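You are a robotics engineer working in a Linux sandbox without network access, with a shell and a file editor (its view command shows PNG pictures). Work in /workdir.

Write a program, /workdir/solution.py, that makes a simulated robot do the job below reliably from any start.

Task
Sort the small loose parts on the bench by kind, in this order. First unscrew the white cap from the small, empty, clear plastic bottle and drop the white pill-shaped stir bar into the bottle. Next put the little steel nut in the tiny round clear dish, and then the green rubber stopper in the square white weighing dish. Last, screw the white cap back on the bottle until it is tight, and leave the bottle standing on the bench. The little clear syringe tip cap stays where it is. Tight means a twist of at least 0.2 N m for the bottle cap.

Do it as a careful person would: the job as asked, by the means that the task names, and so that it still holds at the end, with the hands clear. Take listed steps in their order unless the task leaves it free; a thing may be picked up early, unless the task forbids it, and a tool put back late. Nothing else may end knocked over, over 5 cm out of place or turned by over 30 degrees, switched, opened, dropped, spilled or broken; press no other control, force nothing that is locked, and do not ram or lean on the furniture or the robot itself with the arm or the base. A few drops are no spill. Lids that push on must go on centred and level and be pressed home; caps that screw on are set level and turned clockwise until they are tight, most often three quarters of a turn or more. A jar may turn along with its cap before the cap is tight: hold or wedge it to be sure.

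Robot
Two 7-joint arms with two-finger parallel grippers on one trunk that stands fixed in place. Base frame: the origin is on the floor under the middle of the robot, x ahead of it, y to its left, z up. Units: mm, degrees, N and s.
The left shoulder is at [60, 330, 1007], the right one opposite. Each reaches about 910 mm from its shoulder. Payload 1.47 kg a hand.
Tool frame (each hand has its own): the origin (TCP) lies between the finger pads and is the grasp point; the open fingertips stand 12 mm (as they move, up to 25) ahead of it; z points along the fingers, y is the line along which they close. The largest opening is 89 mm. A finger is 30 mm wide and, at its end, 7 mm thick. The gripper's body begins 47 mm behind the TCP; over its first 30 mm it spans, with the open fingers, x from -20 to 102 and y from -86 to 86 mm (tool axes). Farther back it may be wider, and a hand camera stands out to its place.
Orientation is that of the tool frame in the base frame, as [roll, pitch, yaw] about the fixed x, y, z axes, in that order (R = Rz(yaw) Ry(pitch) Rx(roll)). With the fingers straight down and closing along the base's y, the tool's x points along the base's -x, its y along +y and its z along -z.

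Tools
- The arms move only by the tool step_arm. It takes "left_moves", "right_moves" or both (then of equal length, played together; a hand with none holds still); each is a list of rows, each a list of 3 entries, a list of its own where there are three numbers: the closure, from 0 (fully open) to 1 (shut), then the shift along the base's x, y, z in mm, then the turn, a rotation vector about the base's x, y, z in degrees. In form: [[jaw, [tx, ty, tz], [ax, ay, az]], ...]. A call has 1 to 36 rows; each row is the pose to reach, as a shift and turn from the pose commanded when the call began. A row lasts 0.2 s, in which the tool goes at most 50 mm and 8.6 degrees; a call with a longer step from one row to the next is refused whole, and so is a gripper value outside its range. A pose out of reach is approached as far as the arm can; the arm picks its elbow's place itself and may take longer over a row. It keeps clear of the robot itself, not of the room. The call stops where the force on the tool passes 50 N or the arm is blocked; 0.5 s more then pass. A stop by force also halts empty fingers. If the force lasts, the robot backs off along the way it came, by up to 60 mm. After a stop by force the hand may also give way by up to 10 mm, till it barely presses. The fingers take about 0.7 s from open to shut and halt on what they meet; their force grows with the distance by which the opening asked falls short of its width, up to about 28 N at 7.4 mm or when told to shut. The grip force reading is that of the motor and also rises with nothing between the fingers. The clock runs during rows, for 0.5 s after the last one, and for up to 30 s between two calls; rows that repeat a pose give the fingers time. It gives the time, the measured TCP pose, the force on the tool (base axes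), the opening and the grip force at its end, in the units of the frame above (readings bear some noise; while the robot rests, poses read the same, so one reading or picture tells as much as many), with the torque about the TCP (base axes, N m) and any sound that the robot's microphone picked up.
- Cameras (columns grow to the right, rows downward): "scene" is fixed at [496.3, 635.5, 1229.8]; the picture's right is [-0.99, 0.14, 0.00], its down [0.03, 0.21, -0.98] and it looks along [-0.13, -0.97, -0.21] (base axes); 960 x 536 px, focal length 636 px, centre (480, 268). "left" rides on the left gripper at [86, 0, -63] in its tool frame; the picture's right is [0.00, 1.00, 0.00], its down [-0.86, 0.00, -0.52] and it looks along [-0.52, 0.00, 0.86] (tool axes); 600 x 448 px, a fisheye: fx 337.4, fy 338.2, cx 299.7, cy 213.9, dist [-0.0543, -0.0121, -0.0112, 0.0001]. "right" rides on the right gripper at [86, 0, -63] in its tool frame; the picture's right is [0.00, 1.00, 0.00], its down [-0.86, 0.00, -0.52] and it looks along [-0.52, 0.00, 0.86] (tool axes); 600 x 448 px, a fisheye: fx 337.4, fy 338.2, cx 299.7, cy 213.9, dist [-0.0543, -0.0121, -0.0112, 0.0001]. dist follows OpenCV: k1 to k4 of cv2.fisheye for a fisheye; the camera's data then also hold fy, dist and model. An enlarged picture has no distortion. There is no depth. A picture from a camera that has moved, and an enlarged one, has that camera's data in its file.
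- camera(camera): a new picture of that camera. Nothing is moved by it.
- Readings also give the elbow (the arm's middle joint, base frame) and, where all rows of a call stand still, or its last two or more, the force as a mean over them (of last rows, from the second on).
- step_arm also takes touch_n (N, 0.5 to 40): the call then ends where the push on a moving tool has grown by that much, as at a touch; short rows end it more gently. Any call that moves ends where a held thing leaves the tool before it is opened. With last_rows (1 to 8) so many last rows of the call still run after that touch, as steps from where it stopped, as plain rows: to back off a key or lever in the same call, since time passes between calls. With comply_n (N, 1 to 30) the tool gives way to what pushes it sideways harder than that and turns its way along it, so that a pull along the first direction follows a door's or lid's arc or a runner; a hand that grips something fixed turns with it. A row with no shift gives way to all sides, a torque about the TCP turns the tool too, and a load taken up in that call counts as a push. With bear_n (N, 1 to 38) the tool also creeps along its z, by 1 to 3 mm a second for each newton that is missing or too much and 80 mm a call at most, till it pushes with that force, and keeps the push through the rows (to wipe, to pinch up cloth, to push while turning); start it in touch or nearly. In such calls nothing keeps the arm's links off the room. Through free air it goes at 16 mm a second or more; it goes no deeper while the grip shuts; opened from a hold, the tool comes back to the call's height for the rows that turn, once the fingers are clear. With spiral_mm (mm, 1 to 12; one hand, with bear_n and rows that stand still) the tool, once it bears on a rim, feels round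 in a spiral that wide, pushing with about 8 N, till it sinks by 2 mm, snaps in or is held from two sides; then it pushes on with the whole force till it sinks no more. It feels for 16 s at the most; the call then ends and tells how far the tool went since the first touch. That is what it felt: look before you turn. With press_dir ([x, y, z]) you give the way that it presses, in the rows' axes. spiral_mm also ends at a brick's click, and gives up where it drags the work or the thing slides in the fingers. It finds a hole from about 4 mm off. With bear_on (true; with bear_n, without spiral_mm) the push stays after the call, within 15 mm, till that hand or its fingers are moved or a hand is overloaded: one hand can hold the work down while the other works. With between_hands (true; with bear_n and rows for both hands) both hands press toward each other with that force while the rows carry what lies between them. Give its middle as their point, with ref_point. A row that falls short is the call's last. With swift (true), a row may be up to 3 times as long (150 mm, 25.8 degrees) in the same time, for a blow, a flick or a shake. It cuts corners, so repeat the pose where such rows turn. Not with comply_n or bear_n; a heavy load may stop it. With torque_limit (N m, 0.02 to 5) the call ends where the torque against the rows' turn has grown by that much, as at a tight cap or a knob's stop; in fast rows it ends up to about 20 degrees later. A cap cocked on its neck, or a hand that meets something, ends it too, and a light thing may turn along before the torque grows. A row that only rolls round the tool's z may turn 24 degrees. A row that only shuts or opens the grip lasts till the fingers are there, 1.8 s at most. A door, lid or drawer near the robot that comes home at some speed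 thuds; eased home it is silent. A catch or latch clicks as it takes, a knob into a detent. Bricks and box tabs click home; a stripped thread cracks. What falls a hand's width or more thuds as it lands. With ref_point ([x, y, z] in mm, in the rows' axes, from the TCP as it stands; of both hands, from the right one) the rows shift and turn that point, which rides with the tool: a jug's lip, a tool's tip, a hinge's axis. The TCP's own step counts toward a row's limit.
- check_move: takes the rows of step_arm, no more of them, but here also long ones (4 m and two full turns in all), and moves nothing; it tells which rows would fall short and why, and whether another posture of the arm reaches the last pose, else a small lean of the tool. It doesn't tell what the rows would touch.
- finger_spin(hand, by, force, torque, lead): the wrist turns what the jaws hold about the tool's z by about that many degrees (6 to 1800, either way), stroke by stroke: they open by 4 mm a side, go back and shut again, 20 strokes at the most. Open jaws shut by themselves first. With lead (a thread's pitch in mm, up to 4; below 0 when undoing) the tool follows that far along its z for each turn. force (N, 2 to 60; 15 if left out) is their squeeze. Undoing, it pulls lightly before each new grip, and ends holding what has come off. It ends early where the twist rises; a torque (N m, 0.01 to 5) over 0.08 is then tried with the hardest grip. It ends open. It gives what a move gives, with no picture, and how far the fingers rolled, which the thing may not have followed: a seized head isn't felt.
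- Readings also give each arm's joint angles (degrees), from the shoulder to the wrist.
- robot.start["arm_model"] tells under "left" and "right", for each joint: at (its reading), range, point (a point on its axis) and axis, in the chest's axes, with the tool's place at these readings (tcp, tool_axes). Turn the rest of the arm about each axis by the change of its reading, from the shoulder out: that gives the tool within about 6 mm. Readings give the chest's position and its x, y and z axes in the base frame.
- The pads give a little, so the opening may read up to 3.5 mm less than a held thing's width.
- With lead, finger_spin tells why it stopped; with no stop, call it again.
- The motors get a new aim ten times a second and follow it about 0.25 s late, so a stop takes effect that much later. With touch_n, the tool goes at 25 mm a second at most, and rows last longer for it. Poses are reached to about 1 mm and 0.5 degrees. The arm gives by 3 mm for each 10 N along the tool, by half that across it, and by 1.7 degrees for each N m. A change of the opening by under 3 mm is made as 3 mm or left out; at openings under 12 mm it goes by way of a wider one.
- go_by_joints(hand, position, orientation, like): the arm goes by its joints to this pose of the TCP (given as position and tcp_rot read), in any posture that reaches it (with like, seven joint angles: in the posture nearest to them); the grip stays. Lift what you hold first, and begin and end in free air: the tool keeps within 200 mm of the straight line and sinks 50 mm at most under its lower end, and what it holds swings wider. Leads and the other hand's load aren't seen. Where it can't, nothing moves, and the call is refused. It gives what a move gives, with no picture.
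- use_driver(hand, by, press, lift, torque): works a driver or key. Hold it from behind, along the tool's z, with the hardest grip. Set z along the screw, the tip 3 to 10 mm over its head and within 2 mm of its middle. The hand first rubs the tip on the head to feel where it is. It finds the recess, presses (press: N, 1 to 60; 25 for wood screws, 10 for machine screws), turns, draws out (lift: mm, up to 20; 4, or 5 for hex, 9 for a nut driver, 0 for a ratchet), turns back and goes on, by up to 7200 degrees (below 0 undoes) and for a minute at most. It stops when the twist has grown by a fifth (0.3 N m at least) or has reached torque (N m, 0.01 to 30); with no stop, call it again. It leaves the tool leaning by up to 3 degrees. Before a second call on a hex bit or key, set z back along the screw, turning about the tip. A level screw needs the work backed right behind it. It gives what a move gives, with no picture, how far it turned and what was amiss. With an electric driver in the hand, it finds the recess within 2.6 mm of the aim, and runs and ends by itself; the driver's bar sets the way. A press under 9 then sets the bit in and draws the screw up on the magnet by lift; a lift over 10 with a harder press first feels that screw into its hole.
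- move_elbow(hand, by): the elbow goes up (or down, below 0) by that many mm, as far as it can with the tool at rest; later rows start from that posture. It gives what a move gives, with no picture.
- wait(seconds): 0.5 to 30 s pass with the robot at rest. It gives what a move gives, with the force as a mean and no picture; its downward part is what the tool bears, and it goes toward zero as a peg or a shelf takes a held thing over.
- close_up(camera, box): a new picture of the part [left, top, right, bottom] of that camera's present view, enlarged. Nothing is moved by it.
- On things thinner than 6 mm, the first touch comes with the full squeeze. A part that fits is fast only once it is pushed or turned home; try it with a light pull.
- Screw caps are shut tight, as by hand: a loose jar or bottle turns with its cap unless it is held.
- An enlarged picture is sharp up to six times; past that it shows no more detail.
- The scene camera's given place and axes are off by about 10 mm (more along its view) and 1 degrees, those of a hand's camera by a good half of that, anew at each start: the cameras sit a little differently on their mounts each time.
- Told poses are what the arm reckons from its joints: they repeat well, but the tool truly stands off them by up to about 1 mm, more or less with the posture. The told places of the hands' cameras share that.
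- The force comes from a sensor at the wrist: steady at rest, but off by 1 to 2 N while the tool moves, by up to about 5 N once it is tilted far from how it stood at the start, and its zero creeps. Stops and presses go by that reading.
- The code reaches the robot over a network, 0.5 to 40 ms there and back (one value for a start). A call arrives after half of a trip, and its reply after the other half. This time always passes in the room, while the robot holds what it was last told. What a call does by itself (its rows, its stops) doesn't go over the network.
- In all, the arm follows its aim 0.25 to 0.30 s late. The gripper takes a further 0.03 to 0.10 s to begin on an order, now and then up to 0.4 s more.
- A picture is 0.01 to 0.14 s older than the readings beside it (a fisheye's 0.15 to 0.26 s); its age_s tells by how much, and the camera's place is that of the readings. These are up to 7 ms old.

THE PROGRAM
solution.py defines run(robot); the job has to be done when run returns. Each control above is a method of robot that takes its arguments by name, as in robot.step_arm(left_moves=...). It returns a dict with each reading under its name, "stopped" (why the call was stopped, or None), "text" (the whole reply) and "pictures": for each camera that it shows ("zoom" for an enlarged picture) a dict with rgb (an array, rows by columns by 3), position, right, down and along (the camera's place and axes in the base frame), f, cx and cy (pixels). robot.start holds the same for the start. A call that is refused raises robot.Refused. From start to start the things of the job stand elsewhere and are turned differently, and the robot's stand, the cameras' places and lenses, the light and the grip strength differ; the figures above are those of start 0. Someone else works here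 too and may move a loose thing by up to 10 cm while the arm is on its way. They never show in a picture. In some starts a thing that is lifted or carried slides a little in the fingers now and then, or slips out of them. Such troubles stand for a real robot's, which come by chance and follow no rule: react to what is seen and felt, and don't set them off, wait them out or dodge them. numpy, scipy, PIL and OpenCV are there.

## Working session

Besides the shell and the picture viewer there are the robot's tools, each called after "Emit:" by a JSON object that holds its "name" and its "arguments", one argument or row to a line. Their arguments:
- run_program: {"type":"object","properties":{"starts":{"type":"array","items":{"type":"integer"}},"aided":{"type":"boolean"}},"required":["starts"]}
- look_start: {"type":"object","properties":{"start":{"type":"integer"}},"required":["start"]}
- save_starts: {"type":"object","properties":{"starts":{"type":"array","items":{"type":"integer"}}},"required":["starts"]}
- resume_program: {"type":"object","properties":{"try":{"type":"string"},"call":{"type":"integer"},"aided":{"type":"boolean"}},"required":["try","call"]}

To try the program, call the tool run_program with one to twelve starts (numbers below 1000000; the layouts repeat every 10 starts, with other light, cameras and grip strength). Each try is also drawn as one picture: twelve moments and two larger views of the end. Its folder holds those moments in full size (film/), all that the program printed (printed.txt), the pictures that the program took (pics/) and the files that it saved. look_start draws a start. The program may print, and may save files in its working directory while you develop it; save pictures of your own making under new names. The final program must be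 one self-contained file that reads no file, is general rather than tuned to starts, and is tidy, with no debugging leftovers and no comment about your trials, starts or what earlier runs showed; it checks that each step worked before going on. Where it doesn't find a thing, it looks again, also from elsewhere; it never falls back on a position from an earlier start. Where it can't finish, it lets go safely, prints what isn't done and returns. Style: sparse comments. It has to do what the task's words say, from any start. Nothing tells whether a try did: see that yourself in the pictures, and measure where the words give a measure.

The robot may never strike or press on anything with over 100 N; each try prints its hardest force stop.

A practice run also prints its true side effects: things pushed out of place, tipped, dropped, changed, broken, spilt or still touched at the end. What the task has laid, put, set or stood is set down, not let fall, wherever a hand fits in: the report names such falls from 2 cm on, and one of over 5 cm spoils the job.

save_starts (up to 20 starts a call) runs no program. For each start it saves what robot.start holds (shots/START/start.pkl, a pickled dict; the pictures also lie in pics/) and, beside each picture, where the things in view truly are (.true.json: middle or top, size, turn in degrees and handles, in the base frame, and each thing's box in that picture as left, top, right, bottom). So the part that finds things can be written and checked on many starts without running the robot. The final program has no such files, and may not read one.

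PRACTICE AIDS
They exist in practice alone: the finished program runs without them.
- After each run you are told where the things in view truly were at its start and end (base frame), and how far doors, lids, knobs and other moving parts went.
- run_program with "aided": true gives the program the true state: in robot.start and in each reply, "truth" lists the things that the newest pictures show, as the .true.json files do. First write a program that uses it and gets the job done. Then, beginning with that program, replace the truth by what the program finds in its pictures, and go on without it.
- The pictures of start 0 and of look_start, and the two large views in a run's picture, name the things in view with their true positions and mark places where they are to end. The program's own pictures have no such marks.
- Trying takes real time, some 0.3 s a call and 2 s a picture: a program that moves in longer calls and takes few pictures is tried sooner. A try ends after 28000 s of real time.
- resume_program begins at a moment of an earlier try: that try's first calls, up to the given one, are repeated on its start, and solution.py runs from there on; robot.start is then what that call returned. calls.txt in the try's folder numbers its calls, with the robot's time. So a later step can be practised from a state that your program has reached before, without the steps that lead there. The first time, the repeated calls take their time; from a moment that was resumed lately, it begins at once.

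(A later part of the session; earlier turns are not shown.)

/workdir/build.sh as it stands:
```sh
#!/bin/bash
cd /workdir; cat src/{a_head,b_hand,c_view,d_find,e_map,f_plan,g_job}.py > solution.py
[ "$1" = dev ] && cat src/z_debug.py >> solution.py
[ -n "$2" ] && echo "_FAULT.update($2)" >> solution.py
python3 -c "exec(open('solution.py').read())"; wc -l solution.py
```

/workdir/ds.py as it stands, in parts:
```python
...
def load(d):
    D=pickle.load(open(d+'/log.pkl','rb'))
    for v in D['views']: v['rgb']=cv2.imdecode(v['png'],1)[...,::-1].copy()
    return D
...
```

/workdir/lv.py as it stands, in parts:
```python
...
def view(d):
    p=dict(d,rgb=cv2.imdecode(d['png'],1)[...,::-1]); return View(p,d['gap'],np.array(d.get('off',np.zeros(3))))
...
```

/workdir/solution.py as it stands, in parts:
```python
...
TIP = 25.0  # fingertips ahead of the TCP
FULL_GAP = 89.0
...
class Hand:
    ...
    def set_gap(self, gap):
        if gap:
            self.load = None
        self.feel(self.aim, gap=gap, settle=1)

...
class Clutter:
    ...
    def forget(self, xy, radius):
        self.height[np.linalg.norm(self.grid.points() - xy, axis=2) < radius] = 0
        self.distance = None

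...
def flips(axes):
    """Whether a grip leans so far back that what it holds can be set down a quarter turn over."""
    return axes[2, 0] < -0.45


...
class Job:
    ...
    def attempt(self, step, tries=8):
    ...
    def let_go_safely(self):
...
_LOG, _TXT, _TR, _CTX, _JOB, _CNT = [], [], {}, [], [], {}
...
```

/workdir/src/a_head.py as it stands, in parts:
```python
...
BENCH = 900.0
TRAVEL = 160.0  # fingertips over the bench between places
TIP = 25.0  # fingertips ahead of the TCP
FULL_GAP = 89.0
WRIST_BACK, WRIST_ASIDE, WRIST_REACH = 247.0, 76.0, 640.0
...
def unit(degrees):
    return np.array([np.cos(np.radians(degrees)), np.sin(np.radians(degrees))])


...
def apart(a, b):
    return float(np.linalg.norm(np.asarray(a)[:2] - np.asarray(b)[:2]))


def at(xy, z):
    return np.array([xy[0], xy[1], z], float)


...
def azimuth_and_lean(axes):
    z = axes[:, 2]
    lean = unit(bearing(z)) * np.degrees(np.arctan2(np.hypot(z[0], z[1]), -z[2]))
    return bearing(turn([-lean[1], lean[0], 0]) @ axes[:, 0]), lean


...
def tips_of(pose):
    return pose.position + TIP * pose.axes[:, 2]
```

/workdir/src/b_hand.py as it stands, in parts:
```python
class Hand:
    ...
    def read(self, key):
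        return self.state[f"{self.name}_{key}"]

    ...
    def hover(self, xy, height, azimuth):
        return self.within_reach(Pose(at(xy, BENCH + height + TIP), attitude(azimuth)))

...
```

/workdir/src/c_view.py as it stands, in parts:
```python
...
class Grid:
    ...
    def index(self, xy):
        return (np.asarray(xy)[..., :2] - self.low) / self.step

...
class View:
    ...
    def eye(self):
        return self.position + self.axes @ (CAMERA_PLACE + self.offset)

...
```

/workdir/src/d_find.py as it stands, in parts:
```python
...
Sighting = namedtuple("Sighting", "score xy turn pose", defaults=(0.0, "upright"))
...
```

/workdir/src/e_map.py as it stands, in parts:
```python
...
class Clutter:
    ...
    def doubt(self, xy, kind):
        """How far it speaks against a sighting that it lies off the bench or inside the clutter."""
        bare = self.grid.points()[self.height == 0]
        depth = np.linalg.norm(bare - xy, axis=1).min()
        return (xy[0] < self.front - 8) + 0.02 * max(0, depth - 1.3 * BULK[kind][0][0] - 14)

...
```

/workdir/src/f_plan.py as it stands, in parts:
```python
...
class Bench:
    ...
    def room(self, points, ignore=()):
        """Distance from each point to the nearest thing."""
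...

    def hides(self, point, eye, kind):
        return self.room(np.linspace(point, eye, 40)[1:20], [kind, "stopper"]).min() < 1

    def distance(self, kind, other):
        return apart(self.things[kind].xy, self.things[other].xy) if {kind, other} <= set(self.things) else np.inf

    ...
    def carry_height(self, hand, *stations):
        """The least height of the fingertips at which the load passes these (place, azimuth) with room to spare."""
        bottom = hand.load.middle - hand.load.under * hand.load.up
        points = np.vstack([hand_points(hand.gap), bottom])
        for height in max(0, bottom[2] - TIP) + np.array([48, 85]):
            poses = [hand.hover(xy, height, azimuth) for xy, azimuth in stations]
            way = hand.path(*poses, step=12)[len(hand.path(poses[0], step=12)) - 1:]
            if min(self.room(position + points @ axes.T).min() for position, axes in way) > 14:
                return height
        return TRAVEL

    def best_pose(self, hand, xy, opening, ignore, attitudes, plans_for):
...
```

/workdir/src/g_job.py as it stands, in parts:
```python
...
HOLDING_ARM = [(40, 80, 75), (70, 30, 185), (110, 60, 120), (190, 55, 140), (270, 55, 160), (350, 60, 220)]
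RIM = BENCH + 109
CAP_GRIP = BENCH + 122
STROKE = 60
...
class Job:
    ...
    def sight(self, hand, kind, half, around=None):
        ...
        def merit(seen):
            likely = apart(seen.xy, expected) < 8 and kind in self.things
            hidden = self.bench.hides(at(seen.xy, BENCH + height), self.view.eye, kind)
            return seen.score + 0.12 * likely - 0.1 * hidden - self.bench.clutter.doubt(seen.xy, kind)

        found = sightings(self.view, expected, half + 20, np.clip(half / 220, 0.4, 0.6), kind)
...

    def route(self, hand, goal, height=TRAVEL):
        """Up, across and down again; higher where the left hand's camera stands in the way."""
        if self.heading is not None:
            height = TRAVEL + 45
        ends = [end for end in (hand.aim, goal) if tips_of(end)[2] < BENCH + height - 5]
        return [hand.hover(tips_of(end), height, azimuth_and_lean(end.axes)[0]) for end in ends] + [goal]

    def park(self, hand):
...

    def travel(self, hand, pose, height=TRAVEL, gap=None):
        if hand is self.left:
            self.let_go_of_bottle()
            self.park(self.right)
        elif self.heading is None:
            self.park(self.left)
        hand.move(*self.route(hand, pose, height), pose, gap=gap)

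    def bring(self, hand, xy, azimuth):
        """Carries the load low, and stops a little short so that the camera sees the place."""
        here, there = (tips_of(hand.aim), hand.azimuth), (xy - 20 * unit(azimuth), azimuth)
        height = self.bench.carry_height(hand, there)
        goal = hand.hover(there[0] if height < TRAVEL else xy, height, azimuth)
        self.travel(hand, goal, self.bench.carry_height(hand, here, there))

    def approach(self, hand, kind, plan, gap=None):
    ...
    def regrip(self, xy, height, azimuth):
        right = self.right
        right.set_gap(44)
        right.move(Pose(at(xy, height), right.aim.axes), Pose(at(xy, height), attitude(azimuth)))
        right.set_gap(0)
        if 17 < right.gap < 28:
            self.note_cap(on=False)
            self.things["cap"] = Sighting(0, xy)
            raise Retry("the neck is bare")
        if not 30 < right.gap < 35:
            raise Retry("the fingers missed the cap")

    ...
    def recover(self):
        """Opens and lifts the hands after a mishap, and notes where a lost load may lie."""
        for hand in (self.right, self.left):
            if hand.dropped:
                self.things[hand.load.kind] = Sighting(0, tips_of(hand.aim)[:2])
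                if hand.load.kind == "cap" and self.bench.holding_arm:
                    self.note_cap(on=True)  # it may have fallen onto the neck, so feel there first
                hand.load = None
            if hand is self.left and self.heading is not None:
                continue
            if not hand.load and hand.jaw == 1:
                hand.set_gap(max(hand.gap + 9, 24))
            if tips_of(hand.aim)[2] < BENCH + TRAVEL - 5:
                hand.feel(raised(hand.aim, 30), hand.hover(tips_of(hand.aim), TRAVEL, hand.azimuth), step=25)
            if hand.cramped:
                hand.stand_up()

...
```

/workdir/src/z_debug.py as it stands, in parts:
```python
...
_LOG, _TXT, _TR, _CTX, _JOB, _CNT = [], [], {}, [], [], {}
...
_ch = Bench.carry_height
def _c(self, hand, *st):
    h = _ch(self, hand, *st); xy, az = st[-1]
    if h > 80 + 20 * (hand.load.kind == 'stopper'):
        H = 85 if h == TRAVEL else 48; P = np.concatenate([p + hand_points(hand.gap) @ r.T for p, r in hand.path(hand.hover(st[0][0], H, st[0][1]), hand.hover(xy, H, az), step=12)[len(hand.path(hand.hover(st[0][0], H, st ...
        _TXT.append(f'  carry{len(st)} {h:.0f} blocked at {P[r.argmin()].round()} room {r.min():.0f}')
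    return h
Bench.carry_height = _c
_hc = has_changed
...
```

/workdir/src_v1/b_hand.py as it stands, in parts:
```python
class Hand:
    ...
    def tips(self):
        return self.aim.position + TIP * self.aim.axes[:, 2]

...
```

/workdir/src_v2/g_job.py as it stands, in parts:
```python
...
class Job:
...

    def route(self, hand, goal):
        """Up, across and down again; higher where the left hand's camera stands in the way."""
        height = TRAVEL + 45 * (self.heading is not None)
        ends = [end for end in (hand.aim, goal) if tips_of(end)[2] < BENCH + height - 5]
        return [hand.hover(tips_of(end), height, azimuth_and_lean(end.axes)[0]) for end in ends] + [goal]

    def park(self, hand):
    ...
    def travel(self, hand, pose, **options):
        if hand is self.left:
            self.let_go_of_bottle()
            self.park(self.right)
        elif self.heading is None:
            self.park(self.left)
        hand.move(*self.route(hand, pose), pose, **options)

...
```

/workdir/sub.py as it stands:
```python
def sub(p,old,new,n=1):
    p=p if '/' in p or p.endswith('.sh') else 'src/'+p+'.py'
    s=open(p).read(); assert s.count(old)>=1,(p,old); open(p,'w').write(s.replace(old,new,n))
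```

View /workdir/v/a.png

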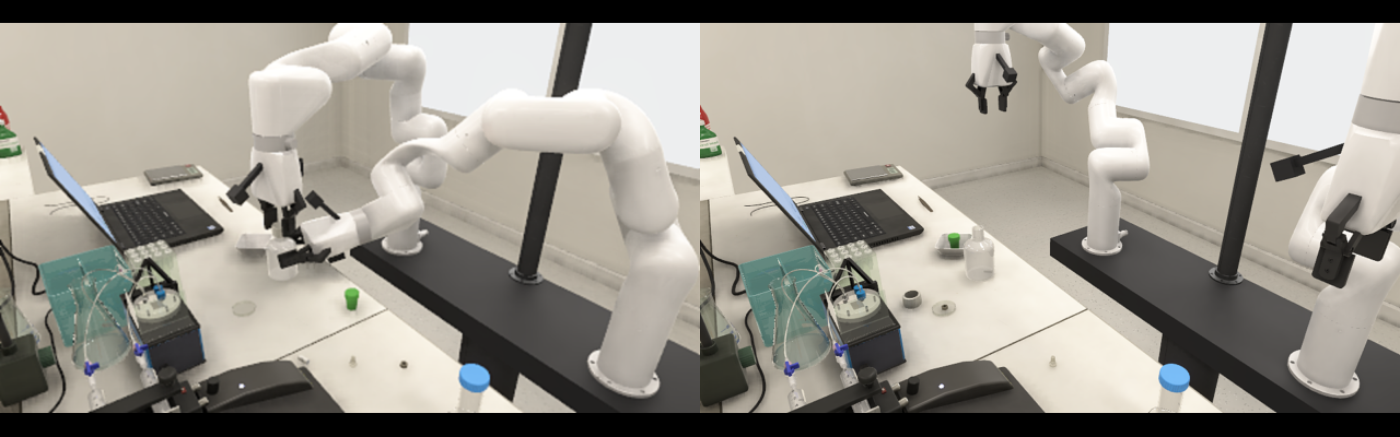

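```bash
cd /workdir && python3 - <<'EOF'
from sub import sub
sub('g_job','''                self.things[hand.load.kind] = Sighting(0, tips_of(hand.aim)[:2])
                if hand.load.kind == "cap" and self.bench.holding_arm:
''','''                self.things[hand.load.kind] = Sighting(0, tips_of(hand.aim)[:2])
                if hand.load.kind == "cap" and self.bench.holding_arm and self.bench.distance("cap", "bottle") < 45:
''')
sub('g_job','''            self.things["cap"] = Sighting(0, xy)
''','''            self.things.setdefault("cap", Sighting(0, xy))
''')
sub('g_job','''            hidden = self.bench.hides(at(seen.xy, BENCH + height), self.view.eye, kind)
            return seen.score + 0.12 * likely - 0.1 * hidden - self.bench.clutter.doubt(seen.xy, kind)
''','''            return seen.score + 0.12 * likely - self.bench.doubt(kind, at(seen.xy, BENCH + height), self.view.eye)
''')
sub('f_plan','''    def hides(self, point, eye, kind):
        return self.room(np.linspace(point, eye, 40)[1:20], [kind, "stopper"]).min() < 1
''','''    def doubt(self, kind, point, eye):
        """How far the line of sight speaks against a sighting; the bottle's neck looks like other round things."""
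        hidden = self.room(np.linspace(point, eye, 40)[1:20], [kind, "stopper"]).min() < 1
        at_rim = point + (eye - point) * (RIM - point[2]) / (eye[2] - point[2])
        neck = kind in ("cap", "dish") and "bottle" in self.things and apart(at_rim, self.things["bottle"].xy) < 16
        return self.clutter.doubt(point[:2], kind) + 0.1 * hidden + neck
''')
sub('g_job','RIM = BENCH + 109\n','')
sub('a_head','FULL_GAP =','RIM = BENCH + 109\nFULL_GAP =')
sub('f_plan','''which the load passes these (place, azimuth) with room to spare."""''','''which the load passes these (place, azimuth), if it is a low one."""''')
sub('f_plan','np.array([48, 85]):','np.array([48, 85, 130]):')
sub('f_plan','''                return height
        return TRAVEL
''','''                return height
        return None
''')
sub('g_job','''    def route(self, hand, goal, height=TRAVEL):
        """Up, across and down again; higher where the left hand's camera stands in the way."""
        if self.heading is not None:
            height = TRAVEL + 45
''','''    def route(self, hand, goal):
        """Up, across and down again; a load is carried no higher than it has to be."""
        stations = [(tips_of(end), azimuth_and_lean(end.axes)[0]) for end in (hand.aim, goal)]
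        over_all = TRAVEL + 45 * (self.heading is not None)
        height = hand.load and self.bench.carry_height(hand, *stations) or over_all
''')
sub('g_job','''        ends = [end for end in (hand.aim, goal) if tips_of(end)[2] < BENCH + height - 5]
        return [hand.hover(tips_of(end), height, azimuth_and_lean(end.axes)[0]) for end in ends] + [goal]
''','''        return [hand.hover(tips, height, azimuth) for tips, azimuth in stations if tips[2] < BENCH + height - 5] + [goal]
''')
sub('g_job','def travel(self, hand, pose, height=TRAVEL, gap=None):','def travel(self, hand, pose, gap=None):')
sub('g_job','self.route(hand, pose, height)','self.route(hand, pose)')
sub('g_job','''        here, there = (tips_of(hand.aim), hand.azimuth), (xy - 20 * unit(azimuth), azimuth)
        height = self.bench.carry_height(hand, there)
        goal = hand.hover(there[0] if height < TRAVEL else xy, height, azimuth)
        self.travel(hand, goal, self.bench.carry_height(hand, here, there))
''','''        short = xy - 20 * unit(azimuth)
        height = self.bench.carry_height(hand, (short, azimuth))
        self.travel(hand, hand.hover(short, height, azimuth) if height else hand.hover(xy, TRAVEL, azimuth))
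''')
s=open('src/z_debug.py').read()
a=s.index("    h = _ch(self, hand, *st)"); b=s.index("Bench.carry_height = _c")
s=s[:a]+"    h = _ch(self, hand, *st); _TXT.append(f'  carry{len(st)} {h}'); return h\n"+s[b:]
open('src/z_debug.py','w').write(s)
EOF
sed -n '/def carry_height/,/return None/p' src/f_plan.py
```

```text
    def carry_height(self, hand, *stations):
        """The least height of the fingertips at which the load passes these (place, azimuth), if it is a low one."""
        bottom = hand.load.middle - hand.load.under * hand.load.up
        points = np.vstack([hand_points(hand.gap), bottom])
        for height in max(0, bottom[2] - TIP) + np.array([48, 85, 130]):
            poses = [hand.hover(xy, height, azimuth) for xy, azimuth in stations]
            way = hand.path(*poses, step=12)[len(hand.path(poses[0], step=12)) - 1:]
            if min(self.room(position + points @ axes.T).min() for position, axes in way) > 14:
                return height
        return None
```

```bash
cd /workdir && ./build.sh dev
```

```text
1439 solution.py
```

Emit:
{"name": "run_program", "arguments": {
  "starts": [216],
  "aided": true
}}

```text
start 216: the program ran to its end; ended at 316 s after 193 calls; force stops 0; side effects: none; picture: runs/028_start216/film.png
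truly, at the start (base frame, mm): plastic bottle middle [553.0, -168.0, 954.0], turned 103.0 degrees; magnetic stir bar middle [649.0, 78.0, 904.0], turned 109.0 degrees; steel nut middle [527.0, 176.0, 902.0], turned -176.0 degrees; small clear dish middle [671.0, -99.0, 903.0], turned 75.0 degrees; rubber stopper middle [505.0, 9.0, 918.0], turned 150.0 degrees; weighing dish middle [558.0, -294.0, 913.0], turned -127.0 degrees; bottle cap middle [553.0, -168.0, 1002.0], turned 103.0 degrees; tube cap middle [541.0, 310.0, 993.0], turned -110.0 degrees
truly, at the end (base frame, mm): plastic bottle middle [554.0, -169.0, 954.0], turned 103.0 degrees; steel nut middle [671.0, -98.0, 906.0], turned 169.0 degrees; small clear dish middle [671.0, -99.0, 903.0], turned 75.0 degrees; rubber stopper middle [558.0, -294.0, 922.0], turned 150.0 degrees; weighing dish middle [559.0, -294.0, 913.0], turned -127.0 degrees; tube cap middle [541.0, 310.0, 993.0], turned -110.0 degrees; sample tube middle [541.0, 310.0, 948.0], turned -110.0 degrees; glass beaker middle [608.0, 363.0, 945.0], turned -115.0 degrees; tweezers arm middle [515.0, -580.0, 905.0], turned to -0.0 degrees (shut 0.0, open 3.0); tweezers middle [515.0, -588.0, 901.0], turned -93.0 degrees; rate key middle [714.0, 293.0, 945.0], slid to -0.0 (shut 0.0, open 2.0); volume key middle [714.0, 269.0, 945.0], slid to -0.0 (shut 0.0, open 2.0); stop key middle [714.0, 245.0, 945.0], slid to -0.0 (shut 0.0, open 2.0); syringe tip cap middle [590.0, 128.0, 908.0], turned -90.0 degrees; run key middle [714.0, 221.0, 945.0], slid to -0.0 (shut 0.0, open 2.0); bottle cap middle [554.0, -169.0, 1002.0], turned 69.0 degrees
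truly, parts that move: tweezers arm turns from 0 (shut) to 3 (open) degrees: -0 at the start, -0 to -0 on the way, -0 at the end; rate key slides from 0 (shut) to 2 (open) mm: -0 at the start, -0 to -0 on the way, -0 at the end; volume key slides from 0 (shut) to 2 (open) mm: -0 at the start, -0 to -0 on the way, -0 at the end; stop key slides from 0 (shut) to 2 (open) mm: -0 at the start, -0 to -0 on the way, -0 at the end; run key slides from 0 (shut) to 2 (open) mm: -0 at the start, -0 to -0 on the way, -0 at the end; microtube lid turns from 0 (shut) to 130 (open) degrees: -0 at the start, -0 to -0 on the way, -0 at the end; microtube lid turns from 0 (shut) to 130 (open) degrees: -0 at the start, -0 to -0 on the way, -0 at the end; microtube lid turns from 0 (shut) to 130 (open) degrees: -0 at the start, -0 to -0 on the way, -0 at the end
All done.
```

```bash
cd /workdir && cat > src/x_resume.py <<'EOF'

def _resume(robot):
    job = Job(robot); job.bottle = "bottle"
    for h in job.hands: h.set_gap(FULL_GAP)
    job.attempt(job.survey)
    job.things.pop("bar", None)
    job.bench.clutter.forget(np.array(_TR['bottle cap']['centre'][:2]), 32)
    job.things["cap"] = Sighting(0, np.array(_LOST))
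    for step in (job.unscrew, job.screw_on, job.leave_bottle):
        try: job.attempt(step)
        except Failed as e: print('FAILED', e); job.let_go_safely()
_run = _resume
EOF
./build.sh dev && cat src/x_resume.py >> solution.py && echo "_LOST=[664.,-230]" >> solution.py; sed -n 143,149p runs/027_start216/calls.txt
```

```text
1439 solution.py
143 234.6 s close_up
144 235.7 s step_arm
145 236.7 s wait
146 236.7 s close_up
147 240.3 s step_arm
148 241.9 s step_arm
149 245.9 s go_by_joints
```

Emit:
{"name": "resume_program", "arguments": {
  "try": "027_start216",
  "call": 147,
  "aided": true
}}

```text
start 216: the program ran to its end; ended at 240 s after 0 calls; force stops 0; side effects: clear bottle/cap tipped; picture: runs/029_start216/film.png
truly, at the start (base frame, mm): plastic bottle middle [553.0, -168.0, 954.0], turned 103.0 degrees; magnetic stir bar middle [649.0, 78.0, 904.0], turned 109.0 degrees; steel nut middle [527.0, 176.0, 902.0], turned -176.0 degrees; small clear dish middle [671.0, -99.0, 903.0], turned 75.0 degrees; rubber stopper middle [505.0, 9.0, 918.0], turned 150.0 degrees; weighing dish middle [558.0, -294.0, 913.0], turned -127.0 degrees; bottle cap middle [553.0, -168.0, 1002.0], turned 103.0 degrees; tube cap middle [541.0, 310.0, 993.0], turned -110.0 degrees
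truly, at the end (base frame, mm): plastic bottle middle [554.0, -168.0, 954.0], turned 103.0 degrees; steel nut middle [670.0, -99.0, 906.0], turned 167.0 degrees; small clear dish middle [671.0, -99.0, 903.0], turned 75.0 degrees; rubber stopper middle [558.0, -294.0, 922.0], turned 153.0 degrees; weighing dish middle [559.0, -294.0, 913.0], turned -127.0 degrees; tube cap middle [541.0, 310.0, 993.0], turned -110.0 degrees; sample tube middle [541.0, 310.0, 948.0], turned -110.0 degrees; glass beaker middle [608.0, 363.0, 945.0], turned -115.0 degrees; tweezers arm middle [515.0, -580.0, 905.0], turned to -0.0 degrees (shut 0.0, open 3.0); tweezers middle [515.0, -588.0, 901.0], turned -93.0 degrees; rate key middle [714.0, 293.0, 945.0], slid to -0.0 (shut 0.0, open 2.0); volume key middle [714.0, 269.0, 945.0], slid to -0.0 (shut 0.0, open 2.0); syringe tip cap middle [590.0, 128.0, 908.0], turned -90.0 degrees; stop key middle [714.0, 245.0, 945.0], slid to -0.0 (shut 0.0, open 2.0); run key middle [714.0, 221.0, 945.0], slid to -0.0 (shut 0.0, open 2.0); space key middle [681.0, -570.0, 918.0], slid to -0.0 (shut 0.0, open 1.0)
truly, parts that move: tweezers arm turns from 0 (shut) to 3 (open) degrees: -0 at the start, -0 to -0 on the way, -0 at the end; rate key slides from 0 (shut) to 2 (open) mm: -0 at the start, -0 to -0 on the way, -0 at the end; volume key slides from 0 (shut) to 2 (open) mm: -0 at the start, -0 to -0 on the way, -0 at the end; stop key slides from 0 (shut) to 2 (open) mm: -0 at the start, -0 to -0 on the way, -0 at the end; run key slides from 0 (shut) to 2 (open) mm: -0 at the start, -0 to -0 on the way, -0 at the end; microtube lid turns from 0 (shut) to 130 (open) degrees: -0 at the start, -0 to -0 on the way, -0 at the end; microtube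 lid turns from 0 (shut) to 130 (open) degrees: -0 at the start, -0 to -0 on the way, -0 at the end; microtube lid turns from 0 (shut) to 130 (open) degrees: -0 at the start, -0 to -0 on the way, -0 at the end
EXC KeyError('left')
```

```bash
cd /workdir && python3 - <<'EOF'
from sub import sub
sub('x_resume','    job = Job(robot);','    robot.start = dict(robot.start, pictures={h: robot._r.camera(camera=h)["pictures"][h] for h in ("left", "right")})\n    job = Job(robot);')
sub('x_resume',"    job.bench.clutter.forget","    print(_TR.get('bottle cap'))\n    if 'bottle cap' in _TR: job.bench.clutter.forget")
EOF
./build.sh dev && cat src/x_resume.py >> solution.py && echo "_LOST=[664.,-230]" >> solution.py
```

```text
1439 solution.py
```

Emit:
{"name": "resume_program", "arguments": {
  "try": "027_start216",
  "call": 147,
  "aided": true
}}

```text
start 216: the program ran to its end; ended at 510 s after 144 calls; force stops 0; side effects: clear bottle/cap tipped; picture: runs/030_start216/film.png
truly, at the start (base frame, mm): plastic bottle middle [553.0, -168.0, 954.0], turned 103.0 degrees; magnetic stir bar middle [649.0, 78.0, 904.0], turned 109.0 degrees; steel nut middle [527.0, 176.0, 902.0], turned -176.0 degrees; small clear dish middle [671.0, -99.0, 903.0], turned 75.0 degrees; rubber stopper middle [505.0, 9.0, 918.0], turned 150.0 degrees; weighing dish middle [558.0, -294.0, 913.0], turned -127.0 degrees; bottle cap middle [553.0, -168.0, 1002.0], turned 103.0 degrees; tube cap middle [541.0, 310.0, 993.0], turned -110.0 degrees
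truly, at the end (base frame, mm): plastic bottle middle [555.0, -168.0, 954.0], turned 103.0 degrees; magnetic stir bar middle [542.0, -160.0, 908.0], turned -45.0 degrees; steel nut middle [670.0, -99.0, 906.0], turned 167.0 degrees; small clear dish middle [671.0, -99.0, 903.0], turned 75.0 degrees; rubber stopper middle [558.0, -294.0, 922.0], turned 153.0 degrees; weighing dish middle [559.0, -294.0, 913.0], turned -127.0 degrees; tube cap middle [541.0, 310.0, 993.0], turned -110.0 degrees; sample tube middle [541.0, 310.0, 948.0], turned -110.0 degrees; glass beaker middle [608.0, 363.0, 945.0], turned -115.0 degrees; tweezers arm middle [515.0, -580.0, 905.0], turned to -0.0 degrees (shut 0.0, open 3.0); tweezers middle [515.0, -588.0, 901.0], turned -93.0 degrees; rate key middle [714.0, 293.0, 945.0], slid to -0.0 (shut 0.0, open 2.0); volume key middle [714.0, 269.0, 945.0], slid to -0.0 (shut 0.0, open 2.0); stop key middle [714.0, 245.0, 945.0], slid to -0.0 (shut 0.0, open 2.0); syringe tip cap middle [590.0, 128.0, 908.0], turned -90.0 degrees; run key middle [714.0, 221.0, 945.0], slid to -0.0 (shut 0.0, open 2.0)
truly, parts that move: tweezers arm turns from 0 (shut) to 3 (open) degrees: -0 at the start, -0 to -0 on the way, -0 at the end; rate key slides from 0 (shut) to 2 (open) mm: -0 at the start, -0 to -0 on the way, -0 at the end; volume key slides from 0 (shut) to 2 (open) mm: -0 at the start, -0 to -0 on the way, -0 at the end; stop key slides from 0 (shut) to 2 (open) mm: -0 at the start, -0 to -0 on the way, -0 at the end; run key slides from 0 (shut) to 2 (open) mm: -0 at the start, -0 to -0 on the way, -0 at the end; space key slides from 0 (shut) to 1 (open) mm: -0 at the start, -0 to -0 on the way, -0 at the end; microtube lid turns from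 0 (shut) to 130 (open) degrees: -0 at the start, -0 to -0 on the way, -0 at the end; microtube lid turns from 0 (shut) to 130 (open) degrees: -0 at the start, -0 to -0 on the way, -0 at the end
None
the right hand met something; trying again
FAILED the cap cannot be brought to the bottle
```

```bash
cd /workdir && awk '/^unscrew/{f=1} f' runs/030_start216/trace.txt | cut -c1-140 | head -120
```

```text
unscrew()
search(cap)
    19 t275.7 st l [379.6, 399.7, 1149.8] az-90 ln0 g88.8 F[0.0, -0.1, -0.2] Tz0.0   
    20 t277.6 st r [613.3, -238.3, 1087.2] az9 ln25 g88.8 F[0.1, -0.4, 1.0] Tz0.03   
  #12 sight(r,cap) half 60 -> moved 90.0 score 0.58 [ 710.6 -153. ] inverted turn 0
screw_on()
seat_cap()
hold_bottle()
    23 t282.8 st r [329.7, -500.6, 1180.1] az90 ln0 g88.8 F[-0.2, 0.3, -0.2] Tz0.0   
    24 t284.4 st l [390.0, 274.3, 1154.8] az-60 ln0 g88.8 F[0.0, 0.2, -0.4] Tz0.01   
    25 t288.6 go l [547.9, -167.4, 1143.9] az-15 ln80 g88.8 F[-2.0, 1.1, 1.9] Tz-0.07   
    26 t289.5 st l [546.7, -166.9, 1079.9] az-15 ln80 g88.8 F[-2.2, 1.3, 1.9] Tz-0.1   
  #13 sight(l,bottle) half 40 -> moved 1.0 score 0.49 [ 555.2 -168.1] upright turn 0 err [ 1.2 -0.1]
    29 t291.5 st l [546.8, -165.3, 1054.4] az-15 ln80 g88.8 F[-2.1, 1.0, 1.4] Tz-0.07   
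    30 t296.1 st l [547.1, -165.5, 953.4] az-15 ln80 g88.8 F[-1.9, 1.1, 1.3] Tz-0.09 {'touch_n': 5}  
    31 t297.4 st l [547.1, -165.6, 953.9] az-15 ln80 g58.0 F[-2.0, 1.1, 1.6] Tz-0.08   
pick(r,cap)
    32 t298.9 st l [547.1, -165.6, 953.9] az-15 ln80 g88.8 F[-2.0, 1.1, 1.5] Tz-0.09   
    33 t300.8 st l [546.6, -165.7, 1143.8] az-15 ln80 g88.8 F[-1.8, 1.0, 1.3] Tz-0.08   
    34 t305.3 go l [399.5, 199.7, 1170.0] az-90 ln0 g88.8 F[0.0, 0.2, 0.1] Tz0.01   
    35 t306.8 st l [380.3, 400.5, 1150.0] az-90 ln0 g88.8 F[0.2, 0.3, 0.3] Tz0.0   
    36 t313.0 st r [707.3, -153.8, 1084.9] az-120 ln8 g50.0 F[-0.1, 0.0, 0.0] Tz0.0   
  #14 sight(r,cap) half 110 -> moved 1.0 score 0.84 [ 710.8 -154. ] inverted turn 0 err [-0.2 -1.9]
    39 t320.7 st r [705.2, -164.2, 966.4] az-120 ln28 g50.0 F[0.0, -0.2, 1.4] Tz0.03 {'touch_n': 8}  
    40 t321.7 st r [705.6, -164.3, 964.8] az-120 ln28 g50.0 F[0.5, -0.4, -0.4] Tz0.05 {'touch_n': 3} stopped in row 1 (right hand): the forc
!!! the right hand met something
recover()
    41 t323.7 st r [707.1, -154.6, 1085.5] az-120 ln9 g50.0 F[-0.1, -0.1, 0.0] Tz0.01   
screw_on()
seat_cap()
hold_bottle()
    42 t329.7 st r [329.6, -499.6, 1181.4] az91 ln0 g50.0 F[0.0, -0.2, -0.2] Tz0.0   
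    43 t331.2 st l [390.5, 274.8, 1154.6] az-60 ln0 g88.8 F[-0.1, 0.2, 0.1] Tz0.0   
    44 t335.3 go l [547.2, -166.6, 1143.7] az-15 ln80 g88.8 F[-1.9, 1.0, 1.4] Tz-0.08   
    45 t336.3 st l [548.1, -165.9, 1079.1] az-15 ln80 g88.8 F[-1.9, 1.2, 1.9] Tz-0.11   
  #15 sight(l,bottle) half 40 -> moved 0.6 score 0.49 [ 555.8 -168.3] upright turn 0 err [ 1.8 -0.3]
    48 t338.3 st l [548.2, -165.8, 1053.8] az-15 ln80 g88.8 F[-1.7, 1.0, 1.5] Tz-0.09   
    49 t342.9 st l [548.1, -166.0, 954.3] az-15 ln80 g88.8 F[-2.0, 1.0, 1.5] Tz-0.08 {'touch_n': 5}  
    50 t344.8 st l [548.1, -166.0, 954.5] az-15 ln80 g58.0 F[-1.9, 1.3, 1.5] Tz-0.11   
pick(r,cap)
    51 t346.2 st l [548.1, -166.1, 954.5] az-15 ln80 g88.8 F[-1.9, 1.0, 1.4] Tz-0.08   
    52 t348.1 st l [548.1, -166.5, 1143.8] az-15 ln80 g88.8 F[-1.7, 1.3, 1.3] Tz-0.12   
    53 t352.6 go l [399.5, 199.8, 1169.6] az-90 ln0 g88.8 F[0.2, 0.0, -0.1] Tz0.0   
    54 t354.2 st l [380.2, 400.5, 1150.1] az-90 ln0 g88.8 F[0.4, 0.3, -0.3] Tz0.0   
    55 t357.5 st r [707.1, -154.4, 1086.1] az120 ln8 g50.0 F[0.0, -0.2, 0.2] Tz0.0   
  #16 sight(r,cap) half 110 -> moved 1.4 score 0.86 [ 710.4 -152.6] inverted turn 0 err [-0.6 -0.6]
    58 t365.1 st r [704.4, -142.0, 966.1] az120 ln28 g50.0 F[-0.5, -0.7, 1.4] Tz0.06 {'touch_n': 8}  
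    59 t367.0 st r [704.8, -142.4, 931.7] az120 ln28 g50.0 F[-0.5, -0.6, 1.4] Tz0.06 {'touch_n': 3}  
    60 t368.4 st r [704.8, -142.6, 931.6] az120 ln28 g32.8 F[-0.5, -0.6, 1.5] Tz0.06   
set_down(r)
  carry2 87.62821549059937
    61 t372.2 st r [616.6, -81.3, 1007.7] az52 ln28 g32.8 F[-0.2, -0.7, 1.1] Tz0.05   
        ~ bottle cap [626.0, -87.0, 987.0] yaw 175.0 tilt 139
    62 t376.0 st r [500.7, 9.6, 999.0] az-34 ln62 g32.3 F[-0.6, -1.6, 3.3] Tz0.22   
        ~ bottle cap [518.0, -2.0, 988.0] yaw 57.0 tilt 91
    63 t377.1 st r [501.2, 10.1, 946.6] az-34 ln62 g32.3 F[-0.6, -1.7, 3.5] Tz0.23   
        ~ bottle cap [518.0, -1.0, 935.0] yaw 57.0 tilt 91
    64 t378.8 st r [500.8, 10.2, 927.9] az-34 ln62 g32.3 F[-0.3, -1.7, 4.1] Tz0.22 {'touch_n': 2} stopped in row 1 (right hand): the force o
        ~ bottle cap [518.0, -1.0, 917.0] yaw 57.0 tilt 91
    65 t379.9 st r [500.8, 10.2, 927.9] az-34 ln62 g41.6 F[-0.5, -1.6, 3.4] Tz0.21   
    66 t381.7 st r [500.4, 9.8, 993.0] az-34 ln62 g41.6 F[-0.5, -1.6, 3.4] Tz0.2   
pick(r,cap)
    67 t384.3 st r [514.2, 0.4, 1085.5] az-30 ln0 g49.6 F[-0.2, -0.2, -0.3] Tz0.0   
  #17 sight(r,cap) half 110 -> moved 4.1 score 0.47 [517.   -2.4] lying turn -35 err [ 0.  -0.4]
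    70 t387.6 st r [517.1, -2.8, 1085.3] az-35 ln0 g49.6 F[-0.1, -0.1, -0.1] Tz0.0   
  #18 sight(r,cap) half 110 -> moved 0.4 score 0.50 [516.7  -2.2] lying turn -35 err [-0.3 -0.2]
    73 t395.4 st r [522.0, -5.8, 962.0] az-35 ln0 g49.6 F[-0.2, -0.2, 0.1] Tz0.0 {'touch_n': 8}  
    74 t397.3 st r [521.7, -5.9, 926.6] az-35 ln0 g49.6 F[-0.1, -0.2, 0.0] Tz0.0 {'touch_n': 3}  
    75 t398.7 st r [521.6, -6.3, 926.6] az-35 ln0 g32.3 F[0.0, -0.1, 0.0] Tz0.0   
set_down(r)
  carry2 49.5
    76 t400.1 st r [519.7, -4.3, 996.6] az-34 ln0 g32.3 F[-0.1, -0.2, -0.2] Tz0.0   
        ~ bottle cap [514.0, 0.0, 988.0] yaw 55.0 tilt 90
    77 t401.2 st r [519.8, -4.1, 945.0] az-34 ln0 g32.3 F[-0.1, -0.2, 0.2] Tz0.0   
        ~ bottle cap [514.0, 0.0, 936.0] yaw 55.0 tilt 90
    78 t402.5 st r [519.8, -3.6, 925.9] az-34 ln0 g32.3 F[-0.1, -0.2, -0.2] Tz0.01 {'touch_n': 2}  
        ~ bottle cap [514.0, 0.0, 917.0] yaw 55.0 tilt 90
    79 t403.7 st r [519.8, -3.6, 926.0] az-34 ln0 g41.6 F[0.0, -0.3, 0.1] Tz0.01   
    80 t405.5 st r [519.9, -3.7, 991.5] az-34 ln0 g41.6 F[-0.2, -0.1, -0.3] Tz0.01   
pick(r,cap)
    81 t407.1 st r [514.7, -0.2, 1084.7] az-30 ln0 g50.4 F[-0.2, -0.1, -0.1] Tz0.0   
  #19 sight(r,cap) half 110 -> moved 1.0 score 0.50 [5.14e+02 2.00e-01] lying turn -30 err [-1.  -0.8]
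    84 t410.2 st r [513.3, -0.4, 1084.8] az-30 ln0 g50.4 F[-0.1, -0.2, -0.3] Tz0.0   
  #20 sight(r,cap) half 110 -> moved 0.8 score 0.48 [514.3   1. ] lying turn -35 err [-0.7 -0. ]
    87 t417.9 st r [518.8, -2.6, 961.5] az-35 ln0 g50.4 F[0.0, -0.3, 0.1] Tz0.0 {'touch_n': 8}  
    88 t419.9 st r [519.1, -3.0, 926.2] az-35 ln0 g50.4 F[0.0, -0.2, 0.0] Tz0.0 {'touch_n': 3}  
    89 t421.3 st r [518.9, -3.0, 925.9] az-35 ln0 g32.3 F[0.0, -0.2, -0.1] Tz0.0   
set_down(r)
  carry2 49.5
    90 t422.7 st r [520.4, -3.9, 996.8] az-34 ln0 g32.3 F[-0.1, -0.3, -0.3] Tz0.0   
        ~ bottle cap [516.0, -1.0, 988.0] yaw 55.0 tilt 90
    91 t423.8 st r [519.6, -3.9, 943.9] az-34 ln0 g32.3 F[0.0, -0.5, -0.5] Tz0.01   
        ~ bottle cap [515.0, -1.0, 935.0] yaw 55.0 tilt 90
    92 t425.1 st r [519.8, -3.9, 926.2] az-34 ln0 g32.3 F[-0.1, 0.0, -0.3] Tz0.0 {'touch_n': 2}  
        ~ bottle cap [515.0, -1.0, 917.0] yaw 55.0 tilt 90
    93 t426.3 st r [519.8, -3.8, 926.2] az-34 ln0 g41.6 F[-0.2, 0.1, 0.0] Tz0.0   
    94 t428.1 st r [520.1, -3.8, 991.3] az-34 ln0 g41.6 F[-0.2, -0.3, -0.2] Tz0.0   
pick(r,cap)
    95 t429.6 st r [514.6, -0.1, 1084.9] az-30 ln0 g49.6 F[-0.1, -0.3, -0.1] Tz0.0   
  #21 sight(r,cap) half 110 -> moved 1.0 score 0.52 [515.2  -0.9] lying turn -35 err [0.2 0.1]
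    98 t432.7 st r [515.0, -1.5, 1084.8] az-35 ln0 g49.6 F[0.1, -0.1, 0.0] Tz0.0   
  #22 sight(r,cap) half 110 -> moved 0.4 score 0.53 [514.8  -0.7] lying turn -35 err [-0.2  0.3]
    101 t440.4 st r [519.2, -4.5, 961.2] az-35 ln0 g49.6 F[0.0, -0.1, 0.2] Tz0.0 {'touch_n': 8}  
    102 t442.3 st r [518.9, -4.4, 926.6] az-35 ln0 g49.6 F[0.0, -0.2, 0.1] Tz0.0 {'touch_n': 3}  
    103 t443.5 st r [519.0, -4.4, 926.8] az-35 ln0 g32.3 F[-0.1, -0.1, -0.1] Tz0.01   
set_down(r)
  carry2 49.5
    104 t444.9 st r [519.5, -4.2, 996.9] az-34 ln0 g32.3 F[-0.2, -0.3, -0.2] Tz0.0   
        ~ bottle cap [515.0, -1.0, 987.0] yaw 55.0 tilt 90
    105 t446.1 st r [519.9, -3.5, 944.3] az-34 ln0 g32.3 F[-0.1, -0.3, -0.3] Tz0.0   
        ~ bottle cap [516.0, 0.0, 934.0] yaw 55.0 tilt 90
    106 t447.7 st r [519.7, -3.5, 926.7] az-34 ln0 g32.3 F[0.2, -0.1, 0.7] Tz0.01 {'touch_n': 2} stopped in row 1 (right hand): the force on
        ~ bottle cap [515.0, 0.0, 916.0] yaw 55.0 tilt 90
    107 t448.9 st r [519.6, -3.5, 926.6] az-34 ln0 g41.6 F[-0.1, -0.4, 0.1] Tz0.0   
    108 t450.6 st r [519.6, -4.1, 991.9] az-34 ln0 g41.6 F[-0.1, -0.1, -0.3] Tz0.0   
pick(r,cap)
    109 t452.2 st r [514.7, -0.3, 1085.1] az-30 ln0 g49.6 F[-0.1, -0.1, 0.0] Tz0.0   
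  #23 sight(r,cap) half 110 -> moved 1.0 score 0.52 [514.4  -1. ] lying turn -35 err [-0.6 -0. ]
    112 t455.4 st r [514.2, -1.6, 1085.0] az-35 ln0 g49.6 F[-0.2, -0.3, -0.1] Tz0.0   
  #24 sight(r,cap) half 110 -> moved 0.3 score 0.50 [514.6  -0.8] lying turn -35 err [-0.4  0.2]
```

```bash
cd /workdir && python3 - <<'EOF'
from sub import sub
sub('f_plan','shallow = max(0, depth - TIP + 0.7 * (grip.middle - grip.tips))','shallow = 0 if flips(axes) else max(0, depth - TIP + 0.7 * (grip.middle - grip.tips))')
EOF
./build.sh dev && cat src/x_resume.py >> solution.py && echo "_LOST=[664.,-230]" >> solution.py
```

```text
1439 solution.py
```

Emit:
{"name": "resume_program", "arguments": {
  "try": "027_start216",
  "call": 147,
  "aided": true
}}

```text
start 216: the program ran to its end; ended at 592 s after 175 calls; force stops 0; side effects: none; picture: runs/031_start216/film.png
truly, at the start (base frame, mm): plastic bottle middle [553.0, -168.0, 954.0], turned 103.0 degrees; magnetic stir bar middle [649.0, 78.0, 904.0], turned 109.0 degrees; steel nut middle [527.0, 176.0, 902.0], turned -176.0 degrees; small clear dish middle [671.0, -99.0, 903.0], turned 75.0 degrees; rubber stopper middle [505.0, 9.0, 918.0], turned 150.0 degrees; weighing dish middle [558.0, -294.0, 913.0], turned -127.0 degrees; bottle cap middle [553.0, -168.0, 1002.0], turned 103.0 degrees; tube cap middle [541.0, 310.0, 993.0], turned -110.0 degrees
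truly, at the end (base frame, mm): plastic bottle middle [556.0, -168.0, 954.0], turned 103.0 degrees; steel nut middle [670.0, -99.0, 906.0], turned 167.0 degrees; small clear dish middle [671.0, -99.0, 903.0], turned 75.0 degrees; rubber stopper middle [558.0, -294.0, 922.0], turned 153.0 degrees; weighing dish middle [559.0, -294.0, 913.0], turned -127.0 degrees; tube cap middle [541.0, 310.0, 993.0], turned -110.0 degrees; sample tube middle [541.0, 310.0, 948.0], turned -110.0 degrees; glass beaker middle [608.0, 363.0, 945.0], turned -115.0 degrees; tweezers arm middle [515.0, -580.0, 905.0], turned to -0.0 degrees (shut 0.0, open 3.0); tweezers middle [515.0, -588.0, 901.0], turned -93.0 degrees; rate key middle [714.0, 293.0, 945.0], slid to -0.0 (shut 0.0, open 2.0); volume key middle [714.0, 269.0, 945.0], slid to -0.0 (shut 0.0, open 2.0); stop key middle [714.0, 245.0, 945.0], slid to -0.0 (shut 0.0, open 2.0); syringe tip cap middle [590.0, 128.0, 908.0], turned -90.0 degrees; run key middle [714.0, 221.0, 945.0], slid to -0.0 (shut 0.0, open 2.0); bottle cap middle [556.0, -168.0, 1002.0], turned 8.0 degrees
truly, parts that move: tweezers arm turns from 0 (shut) to 3 (open) degrees: -0 at the start, -0 to -0 on the way, -0 at the end; rate key slides from 0 (shut) to 2 (open) mm: -0 at the start, -0 to -0 on the way, -0 at the end; volume key slides from 0 (shut) to 2 (open) mm: -0 at the start, -0 to -0 on the way, -0 at the end; stop key slides from 0 (shut) to 2 (open) mm: -0 at the start, -0 to -0 on the way, -0 at the end; run key slides from 0 (shut) to 2 (open) mm: -0 at the start, -0 to -0 on the way, -0 at the end; space key slides from 0 (shut) to 1 (open) mm: -0 at the start, -0 to -0 on the way, -0 at the end; microtube lid turns from 0 (shut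) to 130 (open) degrees: -0 at the start, -0 to -0 on the way, -0 at the end; microtube lid turns from 0 (shut) to 130 (open) degrees: -0 at the start, -0 to -0 on the way, -0 at the end
None
the right hand met something; trying again
```

```bash
cd /workdir && awk '/^unscrew/{f=1} f' runs/031_start216/trace.txt | grep -v " st l \| go l " | cut -c1-125 | head -70
```

```text
unscrew()
search(cap)
    20 t278.3 st r [613.2, -238.5, 1086.7] az9 ln25 g88.8 F[-0.1, -0.3, 1.0] Tz0.03   
  #12 sight(r,cap) half 60 -> moved 90.2 score 0.58 [ 711. -153.] inverted turn 0
screw_on()
seat_cap()
hold_bottle()
    23 t283.7 st r [329.9, -500.2, 1179.8] az90 ln0 g88.8 F[-0.1, 0.0, -0.4] Tz0.0   
  #13 sight(l,bottle) half 40 -> moved 1.2 score 0.48 [ 555.3 -168.2] upright turn 0 err [ 1.3 -0.2]
pick(r,cap)
    36 t314.1 st r [707.2, -154.5, 1084.4] az-120 ln9 g50.0 F[0.2, -0.3, 0.0] Tz0.01   
  #14 sight(r,cap) half 110 -> moved 1.0 score 0.86 [ 710.6 -154. ] inverted turn 0 err [-0.4 -1.9]
    39 t321.9 st r [705.2, -164.5, 966.2] az-120 ln28 g50.0 F[0.0, -0.3, 1.1] Tz0.03 {'touch_n': 8}  
    40 t322.9 st r [705.5, -164.6, 964.9] az-120 ln28 g50.0 F[0.5, -0.2, -0.1] Tz0.04 {'touch_n': 3} stopped in row 1 (right 
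!!! the right hand met something
recover()
    41 t324.9 st r [707.3, -155.4, 1085.2] az-120 ln9 g50.0 F[0.6, -0.6, -0.6] Tz0.02   
screw_on()
seat_cap()
hold_bottle()
    42 t330.9 st r [329.8, -499.4, 1180.3] az90 ln1 g50.0 F[0.1, 0.0, -0.1] Tz0.01   
  #15 sight(l,bottle) half 40 -> moved 0.6 score 0.49 [ 555.9 -168. ] upright turn 0 err [ 0.9 -1. ]
pick(r,cap)
    55 t358.7 st r [706.6, -154.4, 1085.5] az150 ln8 g50.0 F[-0.1, -0.4, 0.3] Tz0.01   
  #16 sight(r,cap) half 110 -> moved 0.9 score 0.85 [ 710.3 -153.2] inverted turn 0 err [-0.7 -1.2]
    58 t366.4 st r [700.4, -146.3, 966.8] az150 ln28 g50.0 F[0.0, -0.7, 1.5] Tz0.06 {'touch_n': 8}  
    59 t368.4 st r [700.4, -147.2, 931.2] az150 ln28 g50.0 F[-0.3, -0.6, 1.4] Tz0.05 {'touch_n': 3}  
    60 t369.8 st r [700.4, -147.3, 931.1] az150 ln28 g32.8 F[-0.2, -0.8, 1.3] Tz0.06   
set_down(r)
  carry2 87.62821549059936
    61 t374.4 st r [617.5, -76.4, 1006.7] az55 ln29 g32.8 F[-0.4, -0.5, 1.2] Tz0.05   
        ~ bottle cap [623.0, -86.0, 987.0] yaw 148.0 tilt 149
    62 t378.7 st r [506.5, 15.1, 998.9] az-59 ln62 g32.8 F[-1.1, -1.7, 3.0] Tz0.23   
        ~ bottle cap [517.0, -2.0, 987.0] yaw 31.0 tilt 90
    63 t379.9 st r [506.0, 14.6, 946.5] az-59 ln62 g32.8 F[-1.0, -1.6, 3.1] Tz0.21   
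        ~ bottle cap [516.0, -3.0, 935.0] yaw 31.0 tilt 90
    64 t381.5 st r [506.7, 14.7, 928.6] az-60 ln62 g32.8 F[-0.6, -1.2, 4.4] Tz0.21 {'touch_n': 2} stopped in row 1 (right han
        ~ bottle cap [517.0, -3.0, 916.0] yaw 31.0 tilt 90
    65 t382.7 st r [505.5, 15.1, 928.4] az-60 ln62 g42.0 F[-1.0, -1.5, 3.1] Tz0.2   
    66 t384.4 st r [506.2, 15.0, 993.3] az-60 ln62 g42.0 F[-1.0, -1.7, 3.0] Tz0.21   
pick(r,cap)
    67 t387.1 st r [514.2, 0.7, 1085.1] az-60 ln0 g50.0 F[0.1, -0.2, 0.0] Tz0.0   
  #17 sight(r,cap) half 110 -> moved 2.0 score 0.47 [516.4  -1.2] lying turn -65 err [0.4 0.8]
    70 t394.6 st r [516.4, -1.0, 1085.0] az115 ln0 g50.0 F[-0.1, -0.2, -0.2] Tz0.0   
  #18 sight(r,cap) half 110 -> moved 2.1 score 0.51 [516.   -3.3] lying turn -60 err [ 0.  -1.3]
    73 t402.1 st r [508.2, 9.7, 965.6] az120 ln28 g50.0 F[-0.3, -0.5, 1.3] Tz0.04 {'touch_n': 8}  
    74 t404.1 st r [508.1, 9.5, 930.4] az120 ln28 g50.0 F[-0.6, -0.6, 1.4] Tz0.06 {'touch_n': 3}  
    75 t405.5 st r [508.2, 9.5, 930.5] az120 ln28 g32.8 F[-0.7, -0.6, 1.3] Tz0.07   
set_down(r)
  carry2 48
    76 t409.4 st r [509.3, 3.3, 982.9] az51 ln27 g32.8 F[-0.6, -0.5, 1.1] Tz0.06   
        ~ bottle cap [513.0, -6.0, 966.0] yaw -39.0 tilt 116
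    77 t413.1 st r [502.8, 7.9, 996.3] az-34 ln62 g32.8 F[-0.5, -1.5, 3.3] Tz0.19   
        ~ bottle cap [515.0, 0.0, 982.0] yaw -123.0 tilt 179
    78 t414.3 st r [503.4, 8.2, 943.4] az-34 ln62 g32.8 F[-0.5, -1.5, 3.3] Tz0.21   
        ~ bottle cap [515.0, 1.0, 929.0] yaw -123.0 tilt 179
    79 t415.6 st r [502.5, 8.3, 925.4] az-34 ln62 g32.8 F[-0.6, -1.4, 3.4] Tz0.21 {'touch_n': 2}  
        ~ bottle cap [514.0, 1.0, 911.0] yaw -123.0 tilt 179
    80 t416.8 st r [502.5, 8.3, 925.5] az-34 ln62 g42.0 F[-0.6, -1.4, 3.6] Tz0.2   
    81 t418.5 st r [502.6, 7.9, 990.7] az-34 ln62 g42.0 F[-0.5, -1.8, 3.1] Tz0.23   
pick(r,cap)
    82 t421.1 st r [514.4, 0.7, 1085.3] az-30 ln0 g50.0 F[-0.1, -0.1, -0.1] Tz0.0   
  #19 sight(r,cap) half 110 -> moved 0.4 score 0.85 [5.146e+02 2.000e-01] inverted turn 0 err [ 0.6 -0.8]
    85 t424.3 st r [514.6, 0.5, 1085.3] az-30 ln0 g50.0 F[0.0, -0.2, -0.1] Tz0.0   
  #20 sight(r,cap) half 110 -> moved 0.4 score 0.86 [ 5.148e+02 -2.000e-01] inverted turn 0 err [ 0.8 -1.2]
    88 t431.9 st r [523.6, -5.9, 965.4] az-30 ln28 g50.0 F[0.1, -0.4, -0.6] Tz-0.03 {'touch_n': 8}  
    89 t433.8 st r [523.7, -5.5, 930.8] az-30 ln28 g50.0 F[0.0, -0.3, -1.0] Tz-0.02 {'touch_n': 3}  
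    90 t435.0 st r [523.6, -5.4, 930.5] az-30 ln28 g32.8 F[0.0, -0.3, -1.0] Tz-0.02   
set_down(r)
  carry2 50.62821549059935
```

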